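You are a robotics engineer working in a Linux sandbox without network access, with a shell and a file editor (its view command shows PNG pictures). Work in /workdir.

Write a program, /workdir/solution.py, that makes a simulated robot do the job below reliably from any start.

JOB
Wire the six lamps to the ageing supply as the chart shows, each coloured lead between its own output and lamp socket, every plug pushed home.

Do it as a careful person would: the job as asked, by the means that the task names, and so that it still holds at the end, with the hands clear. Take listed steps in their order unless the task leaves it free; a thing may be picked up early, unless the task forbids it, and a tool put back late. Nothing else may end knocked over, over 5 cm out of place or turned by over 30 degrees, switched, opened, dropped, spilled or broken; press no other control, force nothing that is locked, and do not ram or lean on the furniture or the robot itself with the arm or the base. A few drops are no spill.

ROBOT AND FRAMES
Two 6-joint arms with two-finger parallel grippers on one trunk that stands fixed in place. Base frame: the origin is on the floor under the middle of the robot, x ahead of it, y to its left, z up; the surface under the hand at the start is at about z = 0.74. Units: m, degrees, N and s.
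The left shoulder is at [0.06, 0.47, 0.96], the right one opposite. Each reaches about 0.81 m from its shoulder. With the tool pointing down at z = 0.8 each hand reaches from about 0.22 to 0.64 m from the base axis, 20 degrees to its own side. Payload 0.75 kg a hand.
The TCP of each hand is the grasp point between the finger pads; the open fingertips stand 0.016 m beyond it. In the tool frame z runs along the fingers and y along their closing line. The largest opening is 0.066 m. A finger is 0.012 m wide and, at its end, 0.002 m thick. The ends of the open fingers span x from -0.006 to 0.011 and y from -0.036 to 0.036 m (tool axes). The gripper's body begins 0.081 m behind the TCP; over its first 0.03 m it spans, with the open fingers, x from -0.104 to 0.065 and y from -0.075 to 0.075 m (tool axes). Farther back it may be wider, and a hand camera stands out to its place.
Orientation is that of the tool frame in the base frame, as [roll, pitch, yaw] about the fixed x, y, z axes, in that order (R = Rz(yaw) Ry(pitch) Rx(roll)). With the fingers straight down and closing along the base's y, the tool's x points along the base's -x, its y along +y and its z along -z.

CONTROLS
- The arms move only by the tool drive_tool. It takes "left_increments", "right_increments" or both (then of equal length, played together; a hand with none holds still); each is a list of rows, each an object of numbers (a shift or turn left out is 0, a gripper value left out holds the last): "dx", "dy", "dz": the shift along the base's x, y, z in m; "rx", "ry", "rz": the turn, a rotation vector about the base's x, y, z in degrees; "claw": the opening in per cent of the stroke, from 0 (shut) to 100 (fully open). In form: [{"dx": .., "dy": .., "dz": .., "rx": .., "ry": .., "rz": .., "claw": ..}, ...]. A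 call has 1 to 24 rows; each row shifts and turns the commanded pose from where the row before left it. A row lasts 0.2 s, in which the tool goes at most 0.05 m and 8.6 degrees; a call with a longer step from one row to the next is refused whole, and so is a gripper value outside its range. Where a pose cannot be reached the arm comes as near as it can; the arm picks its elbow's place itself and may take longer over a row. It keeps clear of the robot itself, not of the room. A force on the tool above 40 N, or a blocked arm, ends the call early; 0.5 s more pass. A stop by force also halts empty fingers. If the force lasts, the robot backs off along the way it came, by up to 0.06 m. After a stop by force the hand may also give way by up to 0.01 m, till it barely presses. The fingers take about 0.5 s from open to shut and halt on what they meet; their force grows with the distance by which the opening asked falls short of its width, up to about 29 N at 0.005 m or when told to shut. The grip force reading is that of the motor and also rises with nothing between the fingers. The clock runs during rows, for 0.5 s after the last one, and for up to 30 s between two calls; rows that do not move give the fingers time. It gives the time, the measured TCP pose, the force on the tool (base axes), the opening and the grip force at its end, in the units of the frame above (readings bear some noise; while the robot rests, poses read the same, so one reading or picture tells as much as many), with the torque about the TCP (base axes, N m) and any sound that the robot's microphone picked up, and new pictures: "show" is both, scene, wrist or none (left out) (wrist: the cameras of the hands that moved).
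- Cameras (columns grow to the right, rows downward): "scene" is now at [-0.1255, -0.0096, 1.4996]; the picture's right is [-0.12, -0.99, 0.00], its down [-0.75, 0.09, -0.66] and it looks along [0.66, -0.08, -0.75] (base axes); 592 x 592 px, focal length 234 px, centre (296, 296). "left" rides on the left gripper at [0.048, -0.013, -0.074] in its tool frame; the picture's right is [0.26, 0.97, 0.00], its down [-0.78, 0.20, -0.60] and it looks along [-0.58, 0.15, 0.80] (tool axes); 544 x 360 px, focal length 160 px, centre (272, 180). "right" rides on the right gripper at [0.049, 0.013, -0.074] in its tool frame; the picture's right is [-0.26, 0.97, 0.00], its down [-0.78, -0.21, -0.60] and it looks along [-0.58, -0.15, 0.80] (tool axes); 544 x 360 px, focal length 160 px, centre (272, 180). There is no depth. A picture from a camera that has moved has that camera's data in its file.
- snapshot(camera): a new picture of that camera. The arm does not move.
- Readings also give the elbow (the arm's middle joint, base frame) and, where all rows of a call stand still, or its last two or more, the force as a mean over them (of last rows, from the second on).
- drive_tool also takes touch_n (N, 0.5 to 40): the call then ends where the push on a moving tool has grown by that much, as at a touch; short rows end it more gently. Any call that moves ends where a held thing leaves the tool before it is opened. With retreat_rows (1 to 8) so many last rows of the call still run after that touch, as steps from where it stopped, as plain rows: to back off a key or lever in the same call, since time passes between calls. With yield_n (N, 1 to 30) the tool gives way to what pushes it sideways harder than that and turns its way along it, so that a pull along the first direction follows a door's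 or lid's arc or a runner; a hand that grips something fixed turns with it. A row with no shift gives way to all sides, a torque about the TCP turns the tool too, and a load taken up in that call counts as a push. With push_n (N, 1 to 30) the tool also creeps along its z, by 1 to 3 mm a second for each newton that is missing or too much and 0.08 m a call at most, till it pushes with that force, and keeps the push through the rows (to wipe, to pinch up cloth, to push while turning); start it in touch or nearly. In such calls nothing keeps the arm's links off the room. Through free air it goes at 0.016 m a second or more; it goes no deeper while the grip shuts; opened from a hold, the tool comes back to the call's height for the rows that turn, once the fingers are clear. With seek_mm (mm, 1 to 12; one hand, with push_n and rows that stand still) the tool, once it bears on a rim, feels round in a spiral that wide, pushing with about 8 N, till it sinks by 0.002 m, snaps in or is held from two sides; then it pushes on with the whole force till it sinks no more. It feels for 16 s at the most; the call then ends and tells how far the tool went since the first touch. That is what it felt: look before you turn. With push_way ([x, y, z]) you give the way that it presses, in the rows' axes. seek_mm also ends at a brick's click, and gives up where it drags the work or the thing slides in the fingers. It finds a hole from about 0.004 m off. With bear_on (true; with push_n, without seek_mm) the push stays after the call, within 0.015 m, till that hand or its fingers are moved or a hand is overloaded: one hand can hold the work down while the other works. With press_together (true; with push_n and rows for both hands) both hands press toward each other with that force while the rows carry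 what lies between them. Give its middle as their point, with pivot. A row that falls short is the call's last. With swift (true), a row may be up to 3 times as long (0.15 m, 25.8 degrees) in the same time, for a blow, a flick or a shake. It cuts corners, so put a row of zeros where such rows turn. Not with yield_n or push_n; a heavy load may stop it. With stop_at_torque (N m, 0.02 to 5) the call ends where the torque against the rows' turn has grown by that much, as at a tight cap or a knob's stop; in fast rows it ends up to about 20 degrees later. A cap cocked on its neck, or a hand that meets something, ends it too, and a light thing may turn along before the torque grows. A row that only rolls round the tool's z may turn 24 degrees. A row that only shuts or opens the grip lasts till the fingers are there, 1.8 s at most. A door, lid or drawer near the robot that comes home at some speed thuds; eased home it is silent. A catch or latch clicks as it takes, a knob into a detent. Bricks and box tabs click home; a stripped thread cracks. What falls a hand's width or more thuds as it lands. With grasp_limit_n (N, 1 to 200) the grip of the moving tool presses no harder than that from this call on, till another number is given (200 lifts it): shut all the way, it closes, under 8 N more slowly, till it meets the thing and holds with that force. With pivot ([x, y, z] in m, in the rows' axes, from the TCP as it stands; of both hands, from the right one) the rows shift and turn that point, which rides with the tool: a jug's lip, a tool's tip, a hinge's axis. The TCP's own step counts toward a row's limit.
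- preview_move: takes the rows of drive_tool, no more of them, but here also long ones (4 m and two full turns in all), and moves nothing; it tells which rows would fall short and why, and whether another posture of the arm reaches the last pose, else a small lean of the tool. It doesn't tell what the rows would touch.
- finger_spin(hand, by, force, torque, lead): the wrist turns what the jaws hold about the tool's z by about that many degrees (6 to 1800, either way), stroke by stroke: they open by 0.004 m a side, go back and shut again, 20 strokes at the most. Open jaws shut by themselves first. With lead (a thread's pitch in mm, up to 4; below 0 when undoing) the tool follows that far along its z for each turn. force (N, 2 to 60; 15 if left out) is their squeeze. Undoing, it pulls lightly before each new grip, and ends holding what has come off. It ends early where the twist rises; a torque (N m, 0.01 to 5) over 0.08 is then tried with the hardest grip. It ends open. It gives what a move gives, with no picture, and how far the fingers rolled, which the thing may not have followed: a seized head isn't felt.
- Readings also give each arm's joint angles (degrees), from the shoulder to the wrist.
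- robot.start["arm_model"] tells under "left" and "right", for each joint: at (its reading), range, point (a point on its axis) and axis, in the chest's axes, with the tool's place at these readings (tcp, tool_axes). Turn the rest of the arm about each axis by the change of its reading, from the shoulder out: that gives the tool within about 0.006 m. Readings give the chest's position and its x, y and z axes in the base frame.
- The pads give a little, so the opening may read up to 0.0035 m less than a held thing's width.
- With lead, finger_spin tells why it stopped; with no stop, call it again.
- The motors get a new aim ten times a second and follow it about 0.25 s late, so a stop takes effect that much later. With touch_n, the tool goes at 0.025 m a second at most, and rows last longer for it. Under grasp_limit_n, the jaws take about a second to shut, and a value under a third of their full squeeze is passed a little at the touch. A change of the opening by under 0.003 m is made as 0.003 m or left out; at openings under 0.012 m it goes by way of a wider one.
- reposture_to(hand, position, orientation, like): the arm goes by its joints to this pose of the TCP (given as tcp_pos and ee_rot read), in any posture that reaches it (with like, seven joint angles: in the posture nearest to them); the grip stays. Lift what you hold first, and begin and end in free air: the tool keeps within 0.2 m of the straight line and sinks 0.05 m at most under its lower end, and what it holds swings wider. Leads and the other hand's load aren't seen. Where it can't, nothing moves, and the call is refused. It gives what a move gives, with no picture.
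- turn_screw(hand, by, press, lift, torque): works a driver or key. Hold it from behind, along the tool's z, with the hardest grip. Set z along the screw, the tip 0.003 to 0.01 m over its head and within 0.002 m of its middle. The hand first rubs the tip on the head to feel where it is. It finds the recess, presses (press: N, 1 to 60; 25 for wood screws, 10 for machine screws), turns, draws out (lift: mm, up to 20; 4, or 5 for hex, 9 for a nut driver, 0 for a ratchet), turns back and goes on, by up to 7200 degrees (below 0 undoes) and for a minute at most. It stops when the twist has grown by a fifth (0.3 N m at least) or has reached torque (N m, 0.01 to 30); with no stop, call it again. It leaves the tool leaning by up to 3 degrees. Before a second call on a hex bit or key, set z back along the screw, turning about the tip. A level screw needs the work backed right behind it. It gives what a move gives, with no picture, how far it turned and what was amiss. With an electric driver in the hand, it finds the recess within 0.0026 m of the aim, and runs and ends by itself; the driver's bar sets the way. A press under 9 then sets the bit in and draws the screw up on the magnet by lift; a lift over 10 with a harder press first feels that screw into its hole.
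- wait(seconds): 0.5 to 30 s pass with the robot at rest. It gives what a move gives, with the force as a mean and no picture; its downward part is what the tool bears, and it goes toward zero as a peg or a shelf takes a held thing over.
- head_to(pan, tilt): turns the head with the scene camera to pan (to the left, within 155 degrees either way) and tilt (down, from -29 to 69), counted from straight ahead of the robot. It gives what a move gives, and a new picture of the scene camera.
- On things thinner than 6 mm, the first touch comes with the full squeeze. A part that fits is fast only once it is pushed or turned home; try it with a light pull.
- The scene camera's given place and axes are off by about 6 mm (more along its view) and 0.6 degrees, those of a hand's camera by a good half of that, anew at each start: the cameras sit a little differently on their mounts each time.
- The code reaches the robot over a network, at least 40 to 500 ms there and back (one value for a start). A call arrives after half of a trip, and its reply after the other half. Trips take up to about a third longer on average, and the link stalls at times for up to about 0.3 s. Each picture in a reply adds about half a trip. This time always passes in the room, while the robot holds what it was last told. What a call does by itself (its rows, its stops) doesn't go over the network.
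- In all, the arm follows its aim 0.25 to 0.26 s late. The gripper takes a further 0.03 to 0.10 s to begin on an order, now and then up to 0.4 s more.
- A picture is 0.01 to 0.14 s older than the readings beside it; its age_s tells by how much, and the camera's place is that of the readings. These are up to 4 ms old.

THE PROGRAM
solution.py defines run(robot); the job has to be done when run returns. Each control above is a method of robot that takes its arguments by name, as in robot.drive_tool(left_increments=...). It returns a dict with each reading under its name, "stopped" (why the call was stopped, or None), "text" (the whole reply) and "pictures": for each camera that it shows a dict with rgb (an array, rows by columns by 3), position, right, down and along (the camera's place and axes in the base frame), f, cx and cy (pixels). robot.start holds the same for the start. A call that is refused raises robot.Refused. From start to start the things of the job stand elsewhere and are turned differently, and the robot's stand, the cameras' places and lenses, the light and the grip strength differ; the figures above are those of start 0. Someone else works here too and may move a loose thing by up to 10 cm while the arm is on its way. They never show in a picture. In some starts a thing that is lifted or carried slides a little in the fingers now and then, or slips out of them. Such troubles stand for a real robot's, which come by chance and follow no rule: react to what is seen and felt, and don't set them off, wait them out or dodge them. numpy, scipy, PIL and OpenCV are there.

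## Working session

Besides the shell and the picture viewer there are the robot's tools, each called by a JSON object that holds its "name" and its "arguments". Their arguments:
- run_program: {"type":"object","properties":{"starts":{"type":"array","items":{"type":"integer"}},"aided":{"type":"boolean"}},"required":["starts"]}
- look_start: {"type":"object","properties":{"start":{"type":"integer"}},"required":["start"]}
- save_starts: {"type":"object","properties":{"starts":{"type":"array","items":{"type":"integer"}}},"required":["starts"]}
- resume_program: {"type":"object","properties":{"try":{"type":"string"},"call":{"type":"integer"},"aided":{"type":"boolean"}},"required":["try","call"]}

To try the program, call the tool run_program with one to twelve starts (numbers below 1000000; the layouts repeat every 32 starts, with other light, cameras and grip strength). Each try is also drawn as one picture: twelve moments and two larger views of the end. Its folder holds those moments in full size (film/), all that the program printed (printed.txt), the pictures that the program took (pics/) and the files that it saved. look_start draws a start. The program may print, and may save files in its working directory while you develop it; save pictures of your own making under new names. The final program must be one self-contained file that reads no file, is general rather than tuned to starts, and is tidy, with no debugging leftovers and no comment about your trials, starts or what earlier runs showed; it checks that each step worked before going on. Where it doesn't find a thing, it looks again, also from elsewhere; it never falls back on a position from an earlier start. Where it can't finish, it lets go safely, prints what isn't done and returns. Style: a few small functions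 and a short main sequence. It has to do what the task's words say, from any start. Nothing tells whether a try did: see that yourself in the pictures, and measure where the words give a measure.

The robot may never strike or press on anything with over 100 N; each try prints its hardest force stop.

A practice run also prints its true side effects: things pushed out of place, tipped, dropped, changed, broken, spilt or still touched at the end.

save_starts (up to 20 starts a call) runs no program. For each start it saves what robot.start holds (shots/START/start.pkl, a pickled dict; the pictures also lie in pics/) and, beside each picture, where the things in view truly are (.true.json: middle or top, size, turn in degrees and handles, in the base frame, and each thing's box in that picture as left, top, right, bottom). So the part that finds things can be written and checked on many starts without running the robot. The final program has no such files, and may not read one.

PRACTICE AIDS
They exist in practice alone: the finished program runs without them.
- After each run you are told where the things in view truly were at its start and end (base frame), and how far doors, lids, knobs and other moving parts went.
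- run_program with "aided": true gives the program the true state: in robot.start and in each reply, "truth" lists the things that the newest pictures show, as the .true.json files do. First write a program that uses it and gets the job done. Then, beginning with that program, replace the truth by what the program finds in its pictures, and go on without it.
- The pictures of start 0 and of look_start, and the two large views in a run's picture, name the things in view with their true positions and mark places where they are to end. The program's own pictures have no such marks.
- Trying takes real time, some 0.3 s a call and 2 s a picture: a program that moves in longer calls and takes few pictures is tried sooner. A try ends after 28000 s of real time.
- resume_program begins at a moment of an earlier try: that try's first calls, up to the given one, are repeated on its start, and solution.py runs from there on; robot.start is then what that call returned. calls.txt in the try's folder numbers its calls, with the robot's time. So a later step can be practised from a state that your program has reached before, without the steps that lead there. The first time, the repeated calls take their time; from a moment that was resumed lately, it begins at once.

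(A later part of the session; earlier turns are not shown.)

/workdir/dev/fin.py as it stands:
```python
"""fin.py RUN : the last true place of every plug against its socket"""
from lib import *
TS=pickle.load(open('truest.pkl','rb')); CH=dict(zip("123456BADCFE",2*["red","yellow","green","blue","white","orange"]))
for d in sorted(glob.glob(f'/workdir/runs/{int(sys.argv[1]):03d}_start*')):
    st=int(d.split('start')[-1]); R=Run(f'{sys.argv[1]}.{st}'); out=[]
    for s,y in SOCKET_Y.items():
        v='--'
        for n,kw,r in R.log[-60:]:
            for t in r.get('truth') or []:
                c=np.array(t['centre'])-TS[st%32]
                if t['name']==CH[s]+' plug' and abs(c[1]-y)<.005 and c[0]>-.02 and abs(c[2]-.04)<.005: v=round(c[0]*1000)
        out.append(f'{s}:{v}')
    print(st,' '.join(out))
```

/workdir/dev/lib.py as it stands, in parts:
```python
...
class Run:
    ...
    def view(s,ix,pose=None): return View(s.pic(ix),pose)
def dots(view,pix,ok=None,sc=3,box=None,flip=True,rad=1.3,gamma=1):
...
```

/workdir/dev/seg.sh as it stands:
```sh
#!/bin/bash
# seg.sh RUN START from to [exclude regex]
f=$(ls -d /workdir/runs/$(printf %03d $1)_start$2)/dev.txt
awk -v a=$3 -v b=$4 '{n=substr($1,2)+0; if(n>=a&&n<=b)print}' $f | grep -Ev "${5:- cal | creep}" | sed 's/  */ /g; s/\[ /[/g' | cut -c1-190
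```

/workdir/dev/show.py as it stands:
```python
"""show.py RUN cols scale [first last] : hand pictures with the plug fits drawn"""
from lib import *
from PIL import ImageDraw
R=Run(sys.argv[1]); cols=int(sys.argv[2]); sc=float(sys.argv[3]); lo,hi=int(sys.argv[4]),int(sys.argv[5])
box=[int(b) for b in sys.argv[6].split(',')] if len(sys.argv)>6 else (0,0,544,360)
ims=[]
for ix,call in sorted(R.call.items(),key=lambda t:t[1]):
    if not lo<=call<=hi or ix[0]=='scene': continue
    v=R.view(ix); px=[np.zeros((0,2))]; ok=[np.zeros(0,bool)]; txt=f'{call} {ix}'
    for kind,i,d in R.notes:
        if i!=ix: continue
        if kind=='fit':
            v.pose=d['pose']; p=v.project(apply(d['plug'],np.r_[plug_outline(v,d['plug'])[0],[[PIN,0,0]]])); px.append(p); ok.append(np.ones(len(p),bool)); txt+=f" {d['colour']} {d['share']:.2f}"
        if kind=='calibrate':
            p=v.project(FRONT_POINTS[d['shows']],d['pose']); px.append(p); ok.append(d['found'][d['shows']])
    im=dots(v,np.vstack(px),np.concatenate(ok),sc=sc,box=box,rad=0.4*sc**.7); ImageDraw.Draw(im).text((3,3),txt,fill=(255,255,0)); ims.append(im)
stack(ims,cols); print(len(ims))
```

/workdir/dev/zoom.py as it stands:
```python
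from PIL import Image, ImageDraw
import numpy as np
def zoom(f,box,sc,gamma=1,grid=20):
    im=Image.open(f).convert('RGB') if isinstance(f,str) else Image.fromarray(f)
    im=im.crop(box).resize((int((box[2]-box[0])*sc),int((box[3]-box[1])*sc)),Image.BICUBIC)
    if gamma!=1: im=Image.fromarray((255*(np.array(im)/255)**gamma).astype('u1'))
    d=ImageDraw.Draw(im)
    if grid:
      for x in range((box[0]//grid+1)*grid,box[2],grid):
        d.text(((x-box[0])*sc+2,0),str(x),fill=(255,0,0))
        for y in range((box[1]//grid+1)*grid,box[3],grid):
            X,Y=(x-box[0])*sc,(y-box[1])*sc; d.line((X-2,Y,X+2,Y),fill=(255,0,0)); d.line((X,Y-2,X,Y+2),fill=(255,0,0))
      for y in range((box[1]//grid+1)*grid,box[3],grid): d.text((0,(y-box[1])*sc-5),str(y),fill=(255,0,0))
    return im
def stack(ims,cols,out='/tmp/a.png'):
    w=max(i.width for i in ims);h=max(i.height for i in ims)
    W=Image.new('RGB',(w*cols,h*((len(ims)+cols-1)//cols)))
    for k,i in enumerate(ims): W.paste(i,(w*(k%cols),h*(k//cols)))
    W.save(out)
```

{"name": "run_program", "arguments": {"starts": [3,5,8,9,16,17,20,22,27,28,29,31], "aided": true}}

```text
start 3: the program ran to its end; ended at 2412 s after 1538 calls; force stops 0; side effects: none; picture: runs/022_start3/film.png
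truly, at the start (base frame, m): red lead middle [0.383, 0.044, 0.743]; red plug middle [0.284, 0.141, 0.747], turned -92.0 degrees; red plug middle [0.325, 0.17, 0.747], turned 123.0 degrees; yellow lead middle [0.399, 0.206, 0.743]; yellow plug middle [0.386, 0.324, 0.746], turned -116.0 degrees; yellow plug middle [0.434, 0.339, 0.746], turned -93.0 degrees; green lead middle [0.343, -0.202, 0.743]; green plug middle [0.283, -0.327, 0.747], turned -105.0 degrees; green plug middle [0.331, -0.341, 0.746], turned -66.0 degrees; blue lead middle [0.26, 0.2, 0.743]; blue plug middle [0.272, 0.301, 0.746], turned -163.0 degrees; blue plug middle [0.321, 0.29, 0.746], turned -174.0 degrees; white lead middle [0.266, -0.267, 0.743]; white plug middle [0.264, -0.406, 0.746], turned -118.0 degrees; white plug middle [0.313, -0.398, 0.746], turned 58.0 degrees; orange lead middle [0.38, -0.002, 0.744]
truly, at the end (base frame, m): red lead middle [0.385, 0.201, 0.764]; red plug middle [0.481, 0.32, 0.78], turned 85.0 degrees; red plug middle [0.481, 0.125, 0.78], turned 90.0 degrees; yellow lead middle [0.427, 0.227, 0.777]; yellow plug middle [0.481, 0.075, 0.78], turned -24.0 degrees; yellow plug middle [0.481, 0.414, 0.78], turned 90.0 degrees; green lead middle [0.423, -0.11, 0.761]; green plug middle [0.48, 0.025, 0.78], turned 149.0 degrees; green plug middle [0.48, -0.226, 0.781], turned 23.0 degrees; blue lead middle [0.423, 0.1, 0.768]; blue plug middle [0.481, -0.025, 0.78], turned 31.0 degrees; blue plug middle [0.481, 0.226, 0.78], turned 74.0 degrees; white lead middle [0.41, -0.223, 0.761]; white plug middle [0.481, -0.075, 0.78], turned 101.0 degrees; white plug middle [0.481, -0.414, 0.78], turned 90.0 degrees; orange lead middle [0.414, -0.15, 0.766]
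missing []

start 5: the program ran to its end; ended at 646 s after 547 calls; force stops 0; side effects: none; picture: runs/022_start5/film.png
truly, at the start (base frame, m): red lead middle [0.406, -0.092, 0.745]; red plug middle [0.379, 0.044, 0.746], turned -153.0 degrees; red plug middle [0.429, 0.045, 0.746], turned 178.0 degrees; yellow lead middle [0.408, 0.337, 0.743]; yellow plug middle [0.427, 0.474, 0.746], turned -152.0 degrees; yellow plug middle [0.475, 0.459, 0.746], turned 79.0 degrees; green lead middle [0.421, -0.281, 0.744]; green plug middle [0.397, -0.412, 0.746], turned 45.0 degrees; green plug middle [0.446, -0.416, 0.746], turned 37.0 degrees; blue lead middle [0.408, 0.261, 0.744]; blue plug middle [0.385, 0.397, 0.746], turned -123.0 degrees; blue plug middle [0.427, 0.398, 0.747], turned -86.0 degrees; white lead middle [0.397, -0.177, 0.743]; white plug middle [0.454, -0.305, 0.746], turned -80.0 degrees; white plug middle [0.494, -0.272, 0.746], turned -88.0 degrees; orange lead middle [0.467, 0.072, 0.743]
truly, at the end (base frame, m): red lead middle [0.407, 0.252, 0.758]; red plug middle [0.53, 0.369, 0.78], turned -27.0 degrees; red plug middle [0.531, 0.175, 0.78], turned -31.0 degrees; yellow lead middle [0.441, 0.295, 0.767]; yellow plug middle [0.531, 0.125, 0.78], turned -37.0 degrees; yellow plug middle [0.531, 0.464, 0.78], turned 92.0 degrees; green lead middle [0.438, -0.045, 0.762]; green plug middle [0.531, 0.075, 0.78], turned -90.0 degrees; green plug middle [0.531, -0.176, 0.78], turned 73.0 degrees; blue lead middle [0.48, 0.139, 0.764]; blue plug middle [0.531, 0.276, 0.78], turned -91.0 degrees; blue plug middle [0.531, 0.025, 0.78], turned 121.0 degrees; white lead middle [0.431, -0.195, 0.771]; white plug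 middle [0.531, -0.364, 0.78], turned 86.0 degrees; white plug middle [0.531, -0.025, 0.78], turned -45.0 degrees; orange lead middle [0.417, -0.168, 0.763]
missing []

start 8: the program ran to its end; ended at 791 s after 596 calls; force stops 1, the hardest at 40 N; side effects: none; picture: runs/022_start8/film.png
truly, at the start (base frame, m): red lead middle [0.346, 0.003, 0.743]; red plug middle [0.246, 0.099, 0.746], turned -84.0 degrees; red plug middle [0.286, 0.128, 0.746], turned 131.0 degrees; yellow lead middle [0.357, 0.211, 0.743]; yellow plug middle [0.404, 0.334, 0.746], turned -122.0 degrees; yellow plug middle [0.443, 0.324, 0.746], turned -78.0 degrees; green lead middle [0.405, -0.381, 0.743]; green plug middle [0.332, -0.498, 0.746], turned -131.0 degrees; green plug middle [0.378, -0.517, 0.746], turned -90.0 degrees; blue lead middle [0.297, 0.312, 0.743]; blue plug middle [0.306, 0.451, 0.746], turned -81.0 degrees; blue plug middle [0.354, 0.438, 0.746], turned 40.0 degrees; white lead middle [0.443, -0.186, 0.743]; white plug middle [0.383, -0.303, 0.746], turned 81.0 degrees; white plug middle [0.427, -0.325, 0.746], turned 59.0 degrees; orange lead middle [0.366, 0.077, 0.744]
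truly, at the end (base frame, m): red lead middle [0.434, 0.214, 0.759]; red plug middle [0.481, 0.32, 0.78], turned 90.0 degrees; red plug middle [0.481, 0.125, 0.78], turned -39.0 degrees; yellow lead middle [0.383, 0.245, 0.758]; yellow plug middle [0.48, 0.414, 0.779], turned 78.0 degrees; yellow plug middle [0.481, 0.075, 0.78], turned -19.0 degrees; green lead middle [0.411, -0.123, 0.77]; green plug middle [0.481, -0.225, 0.78], turned 90.0 degrees; green plug middle [0.481, 0.025, 0.78], turned -98.0 degrees; blue lead middle [0.439, 0.086, 0.762]; blue plug middle [0.481, 0.226, 0.78], turned -137.0 degrees; blue plug middle [0.481, -0.025, 0.78], turned -91.0 degrees; white lead middle [0.383, -0.25, 0.76]; white plug middle [0.48, -0.414, 0.78], turned 80.0 degrees; white plug middle [0.48, -0.075, 0.78], turned -13.0 degrees; orange lead middle [0.364, -0.196, 0.753]
missing []

start 9: the program ran to its end; ended at 2207 s after 1591 calls; force stops 0; side effects: none; picture: runs/022_start9/film.png
truly, at the start (base frame, m): red lead middle [0.312, -0.12, 0.743]; red plug middle [0.287, 0.017, 0.746], turned -113.0 degrees; red plug middle [0.337, 0.017, 0.746], turned -62.0 degrees; yellow lead middle [0.463, 0.157, 0.743]; yellow plug middle [0.428, 0.275, 0.746], turned 175.0 degrees; yellow plug middle [0.472, 0.299, 0.746], turned -4.0 degrees; green lead middle [0.327, -0.33, 0.743]; green plug middle [0.261, -0.452, 0.746], turned -127.0 degrees; green plug middle [0.309, -0.467, 0.746], turned -86.0 degrees; blue lead middle [0.343, 0.333, 0.743]; blue plug middle [0.246, 0.432, 0.746], turned 4.0 degrees; blue plug middle [0.288, 0.46, 0.746], turned -122.0 degrees; white lead middle [0.428, -0.149, 0.743]; white plug middle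 [0.422, -0.271, 0.746], turned -70.0 degrees; white plug middle [0.471, -0.284, 0.746], turned 150.0 degrees; orange lead middle [0.413, 0.072, 0.743]
truly, at the end (base frame, m): red lead middle [0.374, 0.246, 0.763]; red plug middle [0.48, 0.321, 0.779], turned 78.0 degrees; yellow lead middle [0.397, 0.241, 0.763]; yellow plug middle [0.481, 0.414, 0.78], turned 90.0 degrees; green lead middle [0.394, -0.105, 0.769]; green plug middle [0.481, -0.226, 0.78], turned 97.0 degrees; blue lead middle [0.364, 0.109, 0.761]; blue plug middle [0.481, -0.025, 0.78], turned 89.0 degrees; white lead middle [0.386, -0.245, 0.758]; white plug middle [0.48, -0.414, 0.78], turned 88.0 degrees; white plug middle [0.48, -0.075, 0.779], turned 175.0 degrees; orange lead middle [0.387, -0.185, 0.757]; orange plug middle [0.481, -0.124, 0.78], turned -114.0 degrees; orange plug middle [0.48, -0.319, 0.78], turned 90.0 degrees; sample lamp middle [0.545, -0.414, 0.848], turned -170.0 degrees; sample lamp middle [0.545, 0.414, 0.848], turned 90.0 degrees
missing []

start 16: the program ran to its end; ended at 1304 s after 835 calls; force stops 0; side effects: none; picture: runs/022_start16/film.png
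truly, at the start (base frame, m): red lead middle [0.267, -0.073, 0.743]; red plug middle [0.239, 0.063, 0.746], turned -121.0 degrees; red plug middle [0.289, 0.064, 0.747], turned 90.0 degrees; yellow lead middle [0.379, 0.13, 0.744]; yellow plug middle [0.371, 0.268, 0.746], turned -51.0 degrees; yellow plug middle [0.421, 0.262, 0.746], turned -35.0 degrees; green lead middle [0.27, -0.241, 0.744]; green plug middle [0.279, -0.38, 0.746], turned -165.0 degrees; green plug middle [0.327, -0.367, 0.746], turned -163.0 degrees; blue lead middle [0.272, 0.156, 0.743]; blue plug middle [0.224, 0.275, 0.746], turned -105.0 degrees; blue plug middle [0.272, 0.29, 0.746], turned -72.0 degrees; white lead middle [0.431, -0.343, 0.743]; white plug middle [0.365, -0.463, 0.746], turned -140.0 degrees; white plug middle [0.411, -0.481, 0.746], turned -105.0 degrees; orange lead middle [0.389, -0.004, 0.744]
truly, at the end (base frame, m): red lead middle [0.429, 0.154, 0.755]; red plug middle [0.48, 0.27, 0.779], turned 78.0 degrees; yellow lead middle [0.384, 0.195, 0.76]; yellow plug middle [0.481, 0.364, 0.78], turned 88.0 degrees; yellow plug middle [0.481, 0.025, 0.78], turned -104.0 degrees; green lead middle [0.406, -0.145, 0.759]; green plug middle [0.481, -0.025, 0.78], turned 29.0 degrees; green plug middle [0.48, -0.276, 0.779], turned 154.0 degrees; blue lead middle [0.449, 0.028, 0.776]; blue plug middle [0.481, -0.075, 0.78], turned -89.0 degrees; white lead middle [0.409, -0.274, 0.771]; white plug middle [0.48, -0.463, 0.78], turned -93.0 degrees; white plug middle [0.481, -0.125, 0.78], turned -130.0 degrees; orange lead middle [0.39, -0.219, 0.76]; orange plug middle [0.48, -0.37, 0.78], turned 86.0 degrees; orange plug middle [0.481, -0.175, 0.78], turned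 -111.0 degrees
missing []

start 17: the program ran to its end; ended at 891 s after 760 calls; force stops 0; side effects: none; picture: runs/022_start17/film.png
truly, at the start (base frame, m): red lead middle [0.324, -0.081, 0.744]; red plug middle [0.28, 0.051, 0.746], turned -154.0 degrees; red plug middle [0.33, 0.055, 0.747], turned -78.0 degrees; yellow lead middle [0.432, 0.278, 0.743]; yellow plug middle [0.406, 0.414, 0.746], turned -123.0 degrees; yellow plug middle [0.456, 0.414, 0.746], turned -98.0 degrees; green lead middle [0.344, -0.342, 0.743]; green plug middle [0.356, -0.48, 0.746], turned -103.0 degrees; green plug middle [0.404, -0.467, 0.746], turned -163.0 degrees; blue lead middle [0.336, 0.184, 0.744]; blue plug middle [0.3, 0.317, 0.746], turned 1.0 degrees; blue plug middle [0.35, 0.322, 0.746], turned 33.0 degrees; white lead middle [0.369, -0.227, 0.743]; white plug middle [0.391, -0.376, 0.746], turned -178.0 degrees; white plug middle [0.436, -0.334, 0.746], turned -138.0 degrees; orange lead middle [0.344, 0.037, 0.743]
truly, at the end (base frame, m): red lead middle [0.407, 0.211, 0.755]; red plug middle [0.531, 0.32, 0.78], turned -74.0 degrees; yellow lead middle [0.44, 0.246, 0.767]; yellow plug middle [0.531, 0.414, 0.78], turned 86.0 degrees; green lead middle [0.475, -0.082, 0.762]; green plug middle [0.53, -0.226, 0.78], turned 1.0 degrees; blue lead middle [0.486, 0.049, 0.771]; blue plug middle [0.53, -0.025, 0.781], turned 155.0 degrees; white lead middle [0.44, -0.255, 0.758]; white plug middle [0.531, -0.414, 0.78], turned 92.0 degrees; white plug middle [0.531, -0.075, 0.78], turned 177.0 degrees; orange lead middle [0.474, -0.154, 0.765]; orange plug middle [0.531, -0.32, 0.78], turned 90.0 degrees; orange plug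 middle [0.53, -0.124, 0.78], turned -94.0 degrees; sample lamp middle [0.595, -0.414, 0.848], turned -170.0 degrees; sample lamp middle [0.595, 0.414, 0.848], turned 90.0 degrees
missing []

start 20: the program ran to its end; ended at 682 s after 550 calls; force stops 0; side effects: none; picture: runs/022_start20/film.png
truly, at the start (base frame, m): red lead middle [0.318, -0.081, 0.743]; red plug middle [0.33, 0.054, 0.746], turned -102.0 degrees; red plug middle [0.379, 0.046, 0.746], turned -72.0 degrees; yellow lead middle [0.466, 0.249, 0.743]; yellow plug middle [0.426, 0.367, 0.746], turned -84.0 degrees; yellow plug middle [0.469, 0.392, 0.746], turned 20.0 degrees; green lead middle [0.336, -0.319, 0.744]; green plug middle [0.247, -0.432, 0.746], turned 90.0 degrees; green plug middle [0.296, -0.447, 0.746], turned -81.0 degrees; blue lead middle [0.398, 0.32, 0.743]; blue plug middle [0.327, 0.429, 0.746], turned -55.0 degrees; blue plug middle [0.367, 0.458, 0.746], turned 34.0 degrees; white lead middle [0.407, -0.316, 0.744]; white plug middle [0.372, -0.445, 0.746], turned -113.0 degrees; white plug middle [0.418, -0.459, 0.746], turned 76.0 degrees; orange lead middle [0.398, 0.083, 0.743]
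truly, at the end (base frame, m): red lead middle [0.357, 0.229, 0.756]; red plug middle [0.481, 0.32, 0.78], turned -48.0 degrees; red plug middle [0.481, 0.125, 0.78], turned -56.0 degrees; yellow lead middle [0.395, 0.244, 0.768]; yellow plug middle [0.48, 0.414, 0.78], turned 100.0 degrees; green lead middle [0.405, -0.124, 0.764]; green plug middle [0.481, -0.226, 0.78], turned 88.0 degrees; blue lead middle [0.389, 0.097, 0.762]; blue plug middle [0.481, -0.025, 0.78], turned -96.0 degrees; blue plug middle [0.481, 0.226, 0.78], turned -83.0 degrees; white lead middle [0.405, -0.223, 0.769]; white plug middle [0.481, -0.075, 0.78], turned -86.0 degrees; white plug middle [0.481, -0.413, 0.78], turned 88.0 degrees; orange lead middle [0.389, -0.196, 0.761]; orange plug middle [0.481, -0.125, 0.78], turned -143.0 degrees; orange plug middle [0.481, -0.32, 0.78], turned 75.0 degrees
missing []

start 22: the program ran to its end; ended at 1117 s after 718 calls; force stops 2, the hardest at 40 N; side effects: none; picture: runs/022_start22/film.png
truly, at the start (base frame, m): red lead middle [0.371, 0.011, 0.743]; red plug middle [0.378, 0.149, 0.746], turned -128.0 degrees; red plug middle [0.426, 0.138, 0.746], turned -73.0 degrees; yellow lead middle [0.427, 0.191, 0.744]; yellow plug middle [0.387, 0.324, 0.746], turned -139.0 degrees; yellow plug middle [0.435, 0.329, 0.746], turned -94.0 degrees; green lead middle [0.281, -0.221, 0.743]; green plug middle [0.279, -0.359, 0.746], turned -100.0 degrees; green plug middle [0.328, -0.351, 0.746], turned -59.0 degrees; blue lead middle [0.363, 0.338, 0.743]; blue plug middle [0.343, 0.462, 0.746], turned -79.0 degrees; blue plug middle [0.39, 0.477, 0.746], turned 28.0 degrees; white lead middle [0.45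, -0.151, 0.743]; white plug middle [0.375, -0.268, 0.746], turned -132.0 degrees; white plug middle [0.422, -0.287, 0.746], turned -90.0 degrees; orange lead middle [0.44, 0.117, 0.744]
truly, at the end (base frame, m): red lead middle [0.409, 0.251, 0.756]; red plug middle [0.53, 0.37, 0.78], turned 89.0 degrees; red plug middle [0.53, 0.175, 0.78], turned -69.0 degrees; yellow lead middle [0.431, 0.295, 0.76]; yellow plug middle [0.531, 0.464, 0.78], turned -89.0 degrees; yellow plug middle [0.528, 0.126, 0.779], turned -18.0 degrees; green lead middle [0.425, -0.021, 0.758]; green plug middle [0.531, -0.176, 0.78], turned 164.0 degrees; green plug middle [0.53, 0.075, 0.78], turned -93.0 degrees; blue lead middle [0.508, 0.13, 0.781]; blue plug middle [0.531, 0.025, 0.78], turned -79.0 degrees; blue plug middle [0.53, 0.275, 0.78], turned -62.0 degrees; white lead middle [0.432, -0.194, 0.765]; white plug middle [0.531, -0.364, 0.78], turned 22.0 degrees; white plug middle [0.531, -0.025, 0.78], turned 114.0 degrees; orange lead middle [0.406, -0.165, 0.757]
missing []

start 27: the program ran to its end; ended at 1046 s after 821 calls; force stops 0; side effects: none; picture: runs/022_start27/film.png
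truly, at the start (base frame, m): red lead middle [0.341, 0.028, 0.744]; red plug middle [0.26, 0.136, 0.746], turned -49.0 degrees; red plug middle [0.296, 0.161, 0.747], turned -59.0 degrees; yellow lead middle [0.323, 0.359, 0.747]; yellow plug middle [0.341, 0.496, 0.746], turned 28.0 degrees; yellow plug middle [0.388, 0.479, 0.746], turned 88.0 degrees; green lead middle [0.378, -0.3, 0.743]; green plug middle [0.332, -0.431, 0.746], turned 109.0 degrees; green plug middle [0.382, -0.438, 0.746], turned 4.0 degrees; blue lead middle [0.327, 0.254, 0.744]; blue plug middle [0.241, 0.371, 0.746], turned -151.0 degrees; blue plug middle [0.291, 0.38, 0.746], turned -130.0 degrees; white lead middle [0.421, -0.251, 0.744]; white plug middle [0.451, -0.394, 0.746], turned -32.0 degrees; white plug middle [0.48, -0.364, 0.746], turned -14.0 degrees; orange lead middle [0.362, 0.14, 0.744]
truly, at the end (base frame, m): red lead middle [0.414, 0.241, 0.758]; red plug middle [0.481, 0.37, 0.78], turned 81.0 degrees; yellow lead middle [0.383, 0.285, 0.76]; yellow plug middle [0.48, 0.464, 0.78], turned 97.0 degrees; green lead middle [0.412, -0.064, 0.759]; green plug middle [0.481, -0.176, 0.78], turned -96.0 degrees; blue lead middle [0.405, 0.16, 0.767]; blue plug middle [0.481, 0.276, 0.78], turned 83.0 degrees; white lead middle [0.383, -0.194, 0.764]; white plug middle [0.48, -0.364, 0.78], turned 82.0 degrees; white plug middle [0.481, -0.025, 0.78], turned 127.0 degrees; orange lead middle [0.381, -0.121, 0.76]; orange plug middle [0.48, -0.269, 0.78], turned -111.0 degrees; orange plug middle [0.481, -0.075, 0.78], turned -141.0 degrees; sample lamp middle [0.545, 0.464, 0.848], turned 90.0 degrees; sample lamp middle [0.545, 0.37, 0.848], turned 140.0 degrees
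missing []

start 28: the program ran to its end; ended at 1102 s after 773 calls; force stops 0; side effects: none; picture: runs/022_start28/film.png
truly, at the start (base frame, m): red lead middle [0.238, -0.064, 0.743]; red plug middle [0.223, 0.074, 0.746], turned -117.0 degrees; red plug middle [0.272, 0.07, 0.746], turned -66.0 degrees; yellow lead middle [0.403, 0.229, 0.743]; yellow plug middle [0.351, 0.358, 0.746], turned -109.0 degrees; yellow plug middle [0.4, 0.368, 0.746], turned -91.0 degrees; green lead middle [0.269, -0.28, 0.743]; green plug middle [0.27, -0.419, 0.746], turned -99.0 degrees; green plug middle [0.319, -0.41, 0.746], turned -57.0 degrees; blue lead middle [0.399, 0.144, 0.744]; blue plug middle [0.329, 0.263, 0.746], turned 17.0 degrees; blue plug middle [0.377, 0.28, 0.746], turned -20.0 degrees; white lead middle [0.383, -0.237, 0.743]; white plug middle [0.389, -0.372, 0.746], turned -109.0 degrees; white plug middle [0.439, -0.366, 0.746], turned -155.0 degrees; orange lead middle [0.42, -0.15, 0.743]
truly, at the end (base frame, m): red lead middle [0.399, 0.111, 0.763]; red plug middle [0.48, 0.27, 0.78], turned -120.0 degrees; red plug middle [0.481, 0.075, 0.78], turned -86.0 degrees; yellow lead middle [0.383, 0.194, 0.764]; yellow plug middle [0.481, 0.364, 0.78], turned 81.0 degrees; yellow plug middle [0.481, 0.025, 0.78], turned -174.0 degrees; green lead middle [0.389, -0.141, 0.769]; green plug middle [0.481, -0.025, 0.78], turned 114.0 degrees; green plug middle [0.481, -0.276, 0.78], turned -112.0 degrees; blue lead middle [0.388, 0.052, 0.761]; blue plug middle [0.48, 0.176, 0.78], turned 38.0 degrees; blue plug middle [0.481, -0.075, 0.78], turned -91.0 degrees; white lead middle [0.384, -0.296, 0.762]; white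 plug middle [0.481, -0.464, 0.78], turned 89.0 degrees; white plug middle [0.48, -0.125, 0.78], turned 0.0 degrees; orange lead middle [0.425, -0.225, 0.765]
missing []

start 29: the program ran to its end; ended at 1223 s after 865 calls; force stops 0; side effects: none; picture: runs/022_start29/film.png
truly, at the start (base frame, m): red lead middle [0.309, -0.062, 0.743]; red plug middle [0.231, 0.05, 0.746], turned -65.0 degrees; red plug middle [0.273, 0.074, 0.746], turned 116.0 degrees; yellow lead middle [0.338, 0.192, 0.743]; yellow plug middle [0.359, 0.33, 0.746], turned 156.0 degrees; yellow plug middle [0.406, 0.313, 0.746], turned -108.0 degrees; green lead middle [0.237, -0.185, 0.744]; green plug middle [0.262, -0.319, 0.746], turned -129.0 degrees; blue lead middle [0.263, 0.32, 0.743]; blue plug middle [0.281, 0.458, 0.746], turned -65.0 degrees; blue plug middle [0.329, 0.443, 0.746], turned -150.0 degrees; white lead middle [0.269, -0.129, 0.744]; white plug middle [0.315, -0.263, 0.746], turned 19.0 degrees; white plug middle [0.35, -0.235, 0.746], turned 18.0 degrees; orange lead middle [0.356, 0.094, 0.745]; orange plug middle [0.363, -0.046, 0.746], turned -53.0 degrees
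truly, at the end (base frame, m): red lead middle [0.441, 0.271, 0.76]; red plug middle [0.481, 0.37, 0.78], turned 92.0 degrees; red plug middle [0.481, 0.175, 0.78], turned -83.0 degrees; yellow lead middle [0.384, 0.295, 0.76]; yellow plug middle [0.481, 0.464, 0.78], turned 84.0 degrees; yellow plug middle [0.481, 0.125, 0.78], turned 156.0 degrees; green lead middle [0.396, -0.069, 0.773]; green plug middle [0.48, 0.074, 0.78], turned 93.0 degrees; green plug middle [0.48, -0.176, 0.78], turned 87.0 degrees; blue lead middle [0.417, 0.14, 0.775]; blue plug middle [0.481, 0.025, 0.78], turned 100.0 degrees; blue plug middle [0.481, 0.276, 0.78], turned 89.0 degrees; white lead middle [0.41, -0.191, 0.765]; white plug middle [0.48, -0.025, 0.78], turned -50.0 degrees; white plug middle [0.481, -0.364, 0.78], turned 98.0 degrees; orange lead middle [0.397, -0.135, 0.769]
missing []

start 31: the program ran to its end; ended at 1359 s after 777 calls; force stops 0; side effects: none; picture: runs/022_start31/film.png
truly, at the start (base frame, m): red lead middle [0.326, 0.024, 0.745]; red plug middle [0.264, 0.132, 0.746], turned 46.0 degrees; red plug middle [0.313, 0.144, 0.746], turned 142.0 degrees; yellow lead middle [0.448, 0.303, 0.743]; yellow plug middle [0.384, 0.417, 0.746], turned 144.0 degrees; yellow plug middle [0.427, 0.443, 0.746], turned 22.0 degrees; green lead middle [0.331, -0.341, 0.743]; green plug middle [0.354, -0.477, 0.746], turned -147.0 degrees; green plug middle [0.401, -0.46, 0.746], turned 19.0 degrees; blue lead middle [0.393, 0.379, 0.743]; blue plug middle [0.352, 0.511, 0.746], turned -41.0 degrees; blue plug middle [0.401, 0.517, 0.746], turned -128.0 degrees; white lead middle [0.274, -0.19, 0.743]; white plug middle [0.332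, -0.316, 0.747], turned -55.0 degrees; white plug middle [0.372, -0.287, 0.746], turned 146.0 degrees; orange lead middle [0.269, 0.05, 0.743]
truly, at the end (base frame, m): red lead middle [0.397, 0.181, 0.762]; red plug middle [0.48, 0.319, 0.78], turned 83.0 degrees; yellow lead middle [0.389, 0.238, 0.759]; yellow plug middle [0.48, 0.414, 0.78], turned 91.0 degrees; yellow plug middle [0.481, 0.075, 0.78], turned -90.0 degrees; green lead middle [0.432, -0.086, 0.764]; green plug middle [0.481, -0.226, 0.78], turned -95.0 degrees; blue lead middle [0.392, 0.133, 0.761]; blue plug middle [0.481, 0.226, 0.78], turned 6.0 degrees; blue plug middle [0.48, -0.024, 0.78], turned -78.0 degrees; white lead middle [0.411, -0.245, 0.767]; white plug middle [0.48, -0.075, 0.779], turned -157.0 degrees; white plug middle [0.481, -0.414, 0.78], turned 89.0 degrees; orange lead middle [0.395, -0.182, 0.762]; orange plug middle [0.481, -0.124, 0.78], turned -89.0 degrees; orange plug middle [0.481, -0.32, 0.78], turned 90.0 degrees
missing []
```

View /tmp/a.png

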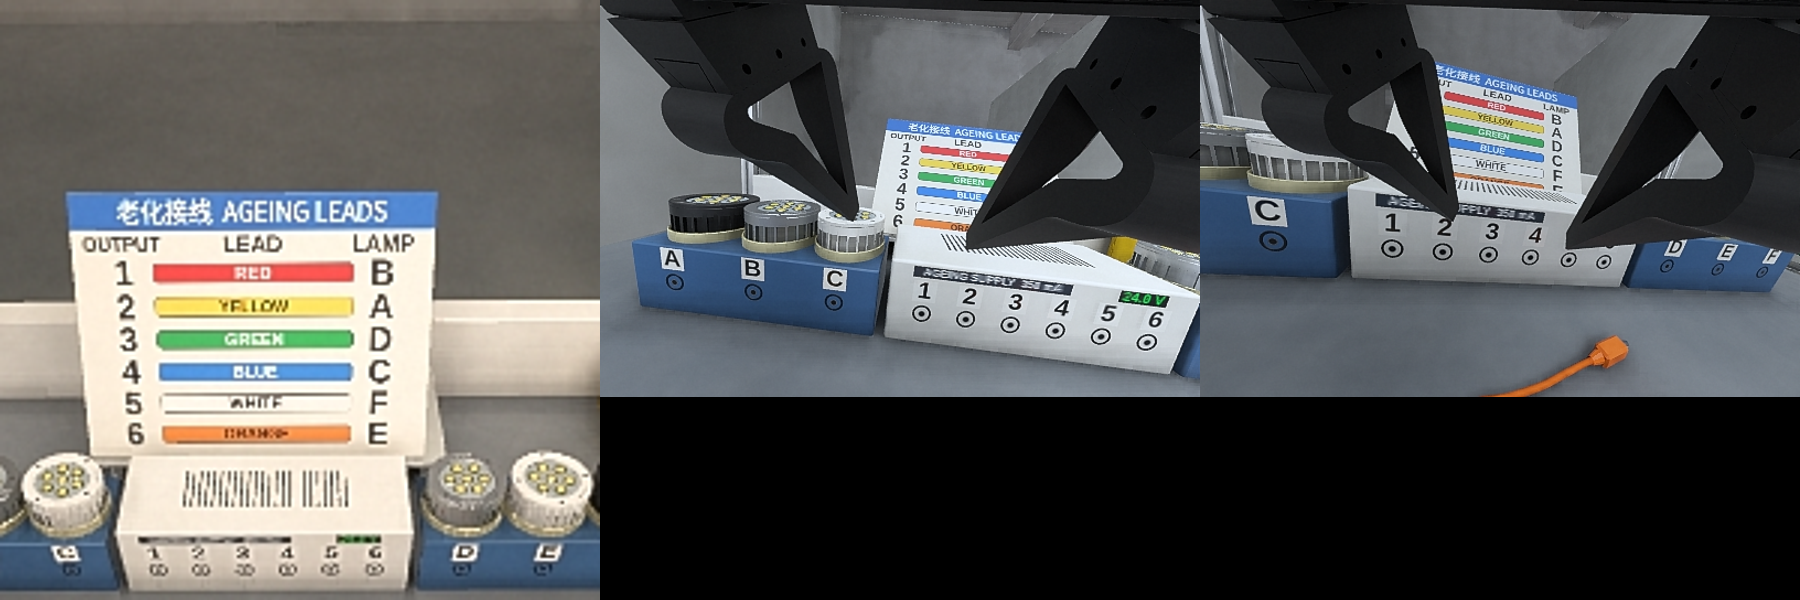

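```bash
cd /workdir; python3 dev/sumr.py 22 | cut -c1-1700; cd dev; python3 fin.py 22
```

```text
start16 836 calls: | bC | b4 | gD | g3 | rB T202:something_fingers'_way ; seat244B(-2.0,0.94) | r1 tug251 ; | oE POP325 seat3553(-4.5,0.04) seat3573(2.1,0.03) seat3593(1.9,0.04) out3@359 | g3 T374:has_moved ; tug384 ; | o6 tug449 POP462 seat466E(-3.1,0.08) seat468E(-2.8,0.08) seat470E(-3.5,0.09) outE@470 | oE | o6 hi | yA | y2 tug611 ; hi | wF | w5 F18 miss759 lay760 ; w16
start17 761 calls: | rB hi | wF | r1 | w5 | oE | o6 | bC T273:something_fingers'_way ; | b4 T327:could_not_be_approache ; tug337 T358:fingers_missed_cable ; lay380 ; tug394 ; | gD | g3 | yA | y2 tug581 POP603 seat6165(-2.0,0.94) seat629A(-4.0,0.1) seat631A(-2.9,0.1) seat633A(-4.2,0.1) outA@633 | yA | y2 seat7225(-2.0,0.87) reseat@722 F18
start20 551 calls: | rB | r1 | oE | o6 | gD | g3 | bC | b4 | yA hi lay356 ; | y2 | wF | w5 w16
start22 719 calls: | gD | g3 | oE hi lay125 | rB hi | r1 | oE | o6 T254:a_cable_lies_over ; tug263 ; | bC | b4 | yA T404:has_moved ; hi | y2 miss483 STOP483 STOP507 seat5102(-4.0,0.75) reseat@510 F18 seat5302(-3.7,0.97) reseat@530 F18 seat5492(-4.1,0.82) | wF | w5 seat637D(-2.5,0.96) reseat@637 F18 seat6692(-4.0,0.91) reseat@669 F18 seat6892(-3.7,0.97) reseat@689 F18 seat7082(-4.3,0.88)
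start27 822 calls: | bC | b4 T70:a_cable_lies_over ; tug79 ; | oE hi | o6 T184:no_lies ; tug193 ; | rB hi T260:something_fingers'_way ; hi | r1 hi | gD | g3 | yA | y2 tug476 ; T496:a_cable_lies_over ; tug505 T511:cable_not ; T519:a_cable_lies_over ; tug528 ; | wF w14 | w5 tug630 POP649 seat653F(3.2,0.35) seat655F(2.2,0.32) seat657F(4.4,0.39) outF@657 | wF T685:has_moved ; | w5 tug740 ;
start28 774 calls: | rB w14 | r1 | gD | g3 | bC | b4 hi | oE T270:a_cable_lies_over ; tug279 T292:stopped_row_10_(right_ STOP292 ; tug301 ; hi | o6 T358:no_lies ; tug367 T381:stopped_row_5_(right_h STOP381 ; hi | wF F18 miss461 | w5 tug494 ; | yA | y2 hi T600:something_fingers'_way ; tug609 T612:no_room_to_grip_cable ; tug621 POP634 seat660A(-3.4,0.11) seat662A(-2.5,0.12) seat664A(-3.7,0.12) outA@664 | yA | y2
start29 866 calls: | gD | bC | wF | rB | r1 | g3 tug232 ; miss283 STOP283 | b4 | w5 | oE T402:a_cable_lies_over ; POP420 seat445E(-0.9,0.55) seat449E(-2.1,0.6) reseat@449 F18 seat4783(0.0,0.0) seat4803(0.0,0.0) seat4823(0.0,0.0) out3@482 | g3 | o6 T537:no_lies ; tug546 POP559 pop, pop559 seat563F(3.0,0.31) seat565F(2.7,0.3) seat567F(4.0,0.31) outF@567 seat569E(-3.2,0.11) seat571E(-3.0,0.09) seat573E(-3.4,0.1) outE@573 seat5775(-2.0,0.91) | wF T600:something_fingers'_way ; tug609 T612:cable_not ; T626:something_fingers'_way ; tug635 T638:cable_not ; | oE | o6 | yA | y2 seat8485(-1.6,0.92)
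start3 1539 calls: | bC seat61C(-1.8,0.96) | b4 | wF | w5 | oE hi | o6 tug232 ; tug254 T258:no_room_to_grip_cable ; tug266 ; | rB | r1 T365:a_cable_lies_over ; tug374 T377:cable_not ; T384:no_lies ; tug393 ; T413:a_cable_lies_over ; tug422 ; lay467 | gD | g3 miss549 STOP572 seat5773(-3.5,0.85) reseat@577 STOP592 seat5963(-1.7,0.88) | yA T601:a_cable_lies_over ; w14 | y2 T649:a_cable_lies_over ; tug658 T679:fingers_missed_cable ; T686:a_cable_lies_over ; tug695 ; hi POP727 seat756E(-3.0,0.93) reseat@756 F18 seat7816(-3.5,0.95) reseat@781 F18 seat8074(-2.9,0.96) reseat@807 STOP823 seat836B(-1.9,0.95) seat838A(-3.9,0.09) seat840A(-2.9,0.1) seat842A(-4.5,0.1) outA@842 | yA lay860 | r1 w17 F18 seat9091(-4.0,0.91) reseat@909 F18 seat9291(-2.9,0.84) reseat@929 F18 seat9481(-3.2,0.86) | yA T953:no_lies ; tug962 POP973 T983:fingers_missed_cable seat10051(-15.0,0.12) seat10071(-14.7,0.11) seat10091(-14.9,0.1) out1@1009 seat1013B(-3.4,0.95) reseat@1013 F18 | r1 hi F18 miss1081 F18 miss1106 lay1113 ; F18 miss1157 F18 miss1181 F18 miss1203 lay1205 ; | yA T1274:no_spot_for ; tug1284 POP1294 T1305:fingers_missed_cable seat1329C(3.2,0.3) seat1331C(2.7,0.3) seat1333C(2.9,0.3) outC@1333 seat1335B(-2.0,0.95) | bC F18 miss1374 lay1376 ; | yA tug1434 ; w17 seat1514B(-2.3,0.95) reseat@1514 F18
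start31 778 calls: | wF | oE | w5 hi seat1405(-1.6,0.86) | o6 hi | rB | r1 | gD | g3 | bC | b4 | yA | y2 tug469 ; tug491 POP506 seat5194(-3.7,0.95) reseat@519 STOP535 seat546C(2.2,0.27) seat548C(2.0,0.3) seat550C(3.1,0.28) outC@550 seat554A(-2.7,0.94) reseat@554 F18 ; tug582 ; | bC T645:a_cable_lies_over ; tug654 T675:fingers_missed_cable ; T686:a_cable_lies_over ; tug695 ;
start5 548 calls: | rB | r1 hi | oE w13 | o6 | bC hi | b4 | gD | g3 | wF | w5 tug385 ; | yA | y2
start8 597 calls: | rB lay41 | oE lay62 ; | o6 hi | rB hi | r1 | bC | b4 | gD | g3 STOP385 | wF | w5 | yA | y2 tug514 ; hi seat573E(-1.6,0.96)
start9 1592 calls: | rB | r1 | oE lay116 ; | o6 | bC | b4 | gD | g3 | wF lay383 | yA tug396 ; T419:a_cable_lies_over ; tug429 T450:fingers_missed_cable ; tug459 POP475 ; T483:a_cable_lies_over seat4954(-1.8,0.92) seat5001(-11.7,0.11) seat5021(-12.3,0.08) seat5041(-15.0,0.15) out1@504 | r1 hi | yA tug554 T567:stopped_row_9_(left_ha POP567 STOP567 seat5784(-3.0,0.95) reseat@578 STOP594 seat5984(-2.2,0.93) reseat@598 STOP613 seat6164(-2.4,0.93) seat6193(-5.3,0.04) seat6213(-5.4,0.04) seat6233(-8.1,0.12) out3@623 | g3 hi T641:something_fingers'_way ; tug650 ; T678:could_not_be_approache ; tug687 ; miss739 | yA tug774 POP789 seat7984(-2.2,0.97) reseat@798 seat825C(3.2,0.24) seat827C(2.6,0.24) seat829C(3.5,0.26) outC@829 | bC | yA hi T888:no_spot_for | wF | w5 tug940 ; seat9915(-1.6,0.84) | yA tug998 ; POP1029 F18 seat1055A(-4.2,0.94) reseat@1055 F18 seat1075A(-4.4,0.96) reseat@1075 F18 seat1095A(-3.9,0.92) seat1102D(-3.0,0.93) reseat@1102 F18 seat11304(0.0,0.0) seat11324(0.0,0.0) seat11344(0.0,0.0) out4@1134 seat11391(-2.6,0.94) reseat@1139 F18 seat1162C(-3.0,0.95) reseat@1162 F18 seat1187A(-4.2,0.94) reseat@1187 F18 seat1207A(-4.2,0.96) reseat@1207 F18 seat1226A(-4.2,0.93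) | b4 T1236:a_cable_lies_over ; tug1245 T1266:fingers_missed_cable ; T1282:a_cable_lies_over ; tug1291 ; T1325:a_cable_lies_over | y2 T1334:a_cable_lies_over ; tug1343 T1346:no_room_to_grip_cable ; T1355:a_cable_lies_over ; tug1364 T1367:no_room_to_grip_cable ; T1377:a_cable_lies_over ; tug1386 | b4 tug1408 T1429:fingers_missed_cable ; | y2 hi seat15192(-1.6,0.95) seat1541C(-3.3,0.95) reseat@1541 F18 seat1567A(-3.5,0.95) reseat@1567 F18
16 1:-9 2:-9 3:-9 4:-9 5:-9 6:-9 A:-9 B:-10 C:-10 D:-10 E:-10 F:-10
17 1:-9 2:-9 3:-9 4:-10 5:-9 6:-- A:-9 B:-9 C:-9 D:-10 E:-9 F:-9
20 1:-9 2:-9 3:-9 4:-9 5:-9 6:-9 A:-10 B:-9 C:-9 D:-9 E:-- F:-9
22 1:-10 2:-12 3:-10 4:-9 5:-9 6:-- A:-9 B:-10 C:-10 D:-9 E:-- F:-9
27 1:-9 2:-10 3:-9 4:-10 5:-9 6:-9 A:-10 B:-9 C:-9 D:-9 E:-10 F:-10
28 1:-9 2:-9 3:-9 4:-9 5:-10 6:-- A:-9 B:-10 C:-10 D:-9 E:-- F:-9
29 1:-9 2:-9 3:-10 4:-9 5:-10 6:-- A:-9 B:-9 C:-9 D:-10 E:-- F:-9
3 1:-9 2:-9 3:-10 4:-9 5:-9 6:-- A:-9 B:-9 C:-9 D:-10 E:-- F:-9
31 1:-10 2:-9 3:-9 4:-10 5:-10 6:-9 A:-10 B:-10 C:-9 D:-9 E:-9 F:-9
5 1:-9 2:-9 3:-9 4:-9 5:-9 6:-- A:-9 B:-10 C:-9 D:-9 E:-- F:-9
8 1:-- 2:-- 3:-- 4:-- 5:-- 6:-- A:-- B:-- C:-- D:-- E:-- F:--
9 1:-9 2:-10 3:-10 4:-9 5:-10 6:-9 A:-9 B:-10 C:-10 D:-9 E:-10 F:--
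```

```bash
cd /workdir/dev; ./seg.sh 22 22 465 532 ' cal | creep' | cut -c1-120; python3 show.py 22.22 3 3 508 550 190,50,370,170;  cp /tmp/a.png /tmp/b.png; python3 show.py 22.9 3 3 1053 1096 190,50,370,170
```

```text
[467] held [-0.6 0. 2.7 1.3 -7.7 0.1] 0.93 at [-32.3 74.4 39.5 -1.2 -0.3 0.3]
[474] push 0 [-9.2 74.6 39.3 -1.1 0.2 0.2] [-13.8 10.4 2.2] 
[475] push 0 [-9.2 74.7 39.5 -1.1 0.5 0.4] [-16.5 12.8 4.5] 
[476] push 3 [-6.8 74.8 39.7 -1.2 0.1 -0. ] [-9.7 4.2 3. ] 
[477] push 3 [-6.3 74.6 39.6 -1.2 0. -0.1] [-19.7 12.6 4.4] 
[478] push 6 [-5.1 74.5 39.9 -1.1 -0. -0.4] [-21.9 11.4 3.7] 
[479] push 6 [-4.3 74.4 39.6 -1.1 -0.1 -0.4] [-24.9 13.7 4.7] 
[480] push 9 [-3.9 74.3 39.5 -0.9 0.1 -0.5] [-25.5 11.8 4.3] 
[481] push 12 [-2. 74.3 39.7 -0.8 -0.1 -0.6] [-19.5 2.6 2.3] 
[482] push 12 [-1.8 74.2 39.6 -0.8 -0.1 -0.6] [-26.5 8.3 5. ] 
[483] pushed 12 [-1.8 75.2 39.6 -0.6 0. -0.3] [-3.8 2.9 3.5] 
[483] touch
[485] held [-0.7 -0.1 3.4 1.1 -10.1 -0.3] 0.84 at [-63.4 74.5 37.2 -0.4 -2.3 -0.8]
[489] held [-0.7 -0.4 3.3 1.6 -9.4 -0.7] 0.93 at [-31.3 75.1 40.5 0.7 -2.5 -0.9]
[494] push 0 [-12.7 74.8 39.2 0.8 -2.4 -0.9] [-11.3 9.4 1.9] 
[495] push 0 [-10.2 74.5 38.9 0.8 -2.4 -0.9] [-11.6 9.9 2.3] 
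[496] push 0 [-9. 74.2 39.9 0.9 -2.2 -0.7] [-15.1 11.9 4.4] 
[497] push 0 [-8.8 74. 39.8 0.8 -1.9 -0.4] [-19. 14.2 6.9] 
[498] push 3 [-6.8 74.3 40. 0.9 -2. -0.9] [-17. 11.2 4. ] 
[499] push 3 [-6.4 74.2 40. 0.9 -2. -0.9] [-20.6 12.9 5.8] 
[500] push 6 [-4.9 74.1 40.1 0.8 -2.1 -1. ] [-20.3 10.9 5.3] 
[501] push 6 [-4.6 74. 40.1 0.8 -2.2 -1. ] [-22.2 10.9 5.7] 
[502] push 9 [-3.2 74. 39.8 0.9 -2.1 -1.2] [-24.8 10. 6.7] 
[503] push 9 [-1.7 73.7 39.8 0.9 -2.2 -1.4] [-28.5 13.9 5.8] 
[504] push 9 [-1.3 73.7 39.8 1.1 -2.1 -1.3] [-31.2 14.6 6.9] 
[505] push 12 [-1.2 73.5 39.5 1.2 -2. -1.1] [-27. 7.8 8.5] 
[506] push 15 [-1. 73.1 39.4 1.2 -2.1 -1.2] [-32.6 9.4 7.1] 
[507] pushed 15 [-0.4 74.6 39.3 1.6 -2.3 -1.5] [-7.1 5.9 3.8] snap
[510] seated 2 [-4. -0.1 -0. 3.1 -0.4 -0.9] 0.75
[510] EVENT reseat
[517] sunk [0.4 1.81 -0.39] [2.3 -2.6 4.5]
[518] closed [0.4 1.81 -0.39] 0.0118 [-1.7 1.4 4.7]
[519] push 0 [-4.2 74.5 40. -0.8 -1.7 -0.6] [-14. 11.7 7.5] 
[520] push 3 [-4.1 74.3 40. -0.8 -1.6 -0.7] [-14.9 8.2 8.8] 
[521] push 6 [-4. 74.1 39.8 -0.6 -1.6 -0.9] [-21.3 11. 8.7] 
[522] push 9 [-3.9 73.8 39.6 -0.5 -1.7 -0.9] [-17.7 3. 8.3] 
[523] push 12 [-3.7 73.7 39.5 -0.4 -1.8 -1.1] [-23.3 8. 6.8] 
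[524] push 15 [-3. 73.4 39.4 -0.5 -1.8 -1.1] [-31.6 11. 7.9] 
[525] push 18 [-2.9 73.3 39.2 -0.2 -1.9 -1.4] [-32.9 8. 7.5] 
[526] pushed 18 [-3.2 74.5 39.4 -0.4 -1.6 -1.2] [-9.9 8.1 2.1] 
[530] seated 2 [-3.7 0.1 -0.2 93.5 -0.9 -0.3] 0.97
[530] EVENT reseat
3
3
```

View /tmp/b.png

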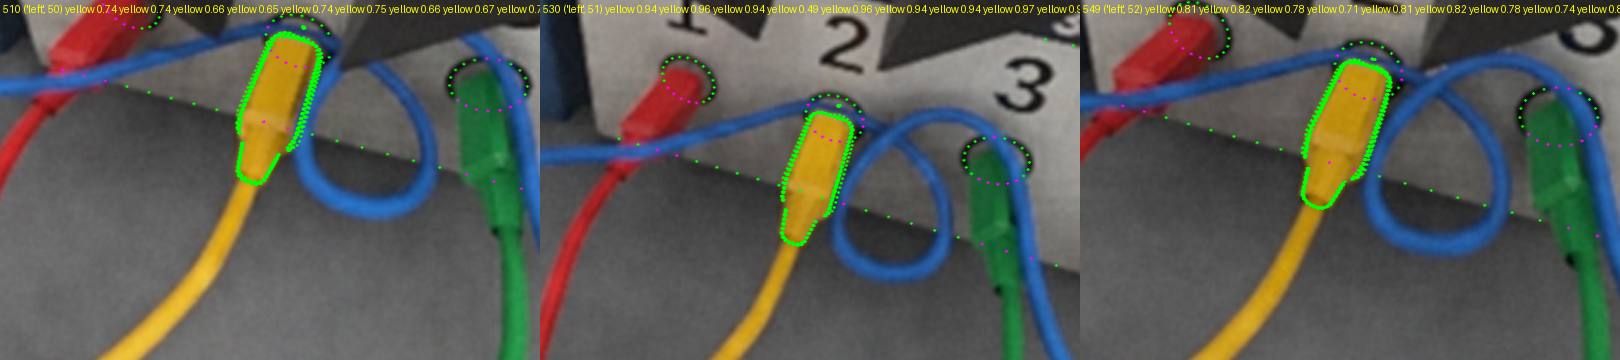

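View /tmp/a.png

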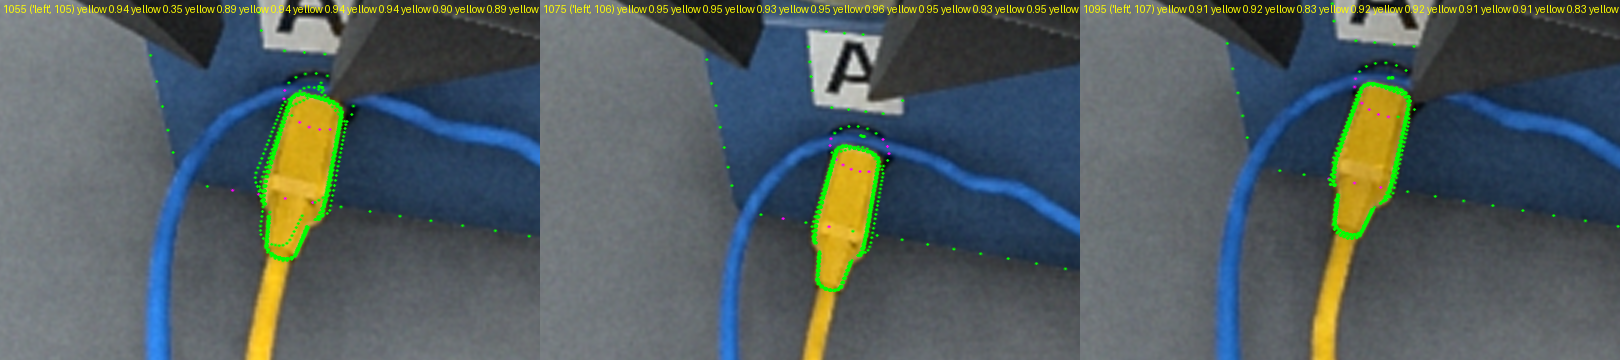

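```bash
cd /workdir/dev; cat > raw.py <<'EOF'
"""raw.py cols scale box RUN.start:first-last ... : plain hand pictures"""
from lib import *
from PIL import ImageDraw
cols=int(sys.argv[1]); sc=float(sys.argv[2]); box=[int(b) for b in sys.argv[3].split(',')]; ims=[]
for a in sys.argv[4:]:
    name,_,r=a.partition(':'); lo,hi=map(int,r.split('-')); R=Run(name)
    for ix,call in sorted(R.call.items(),key=lambda t:t[1]):
        if lo<=call<=hi and ix[0]!='scene':
            im=dots(R.view(ix),np.zeros((0,2)),sc=sc,box=box); ImageDraw.Draw(im).text((3,3),f'{name}@{call}',fill=(255,255,0)); ims.append(im)
stack(ims,cols); print(len(ims))
EOF
python3 raw.py 6 1.5 190,40,370,190 22.22:445-468 22.9:1012-1036
```

```text
11
```

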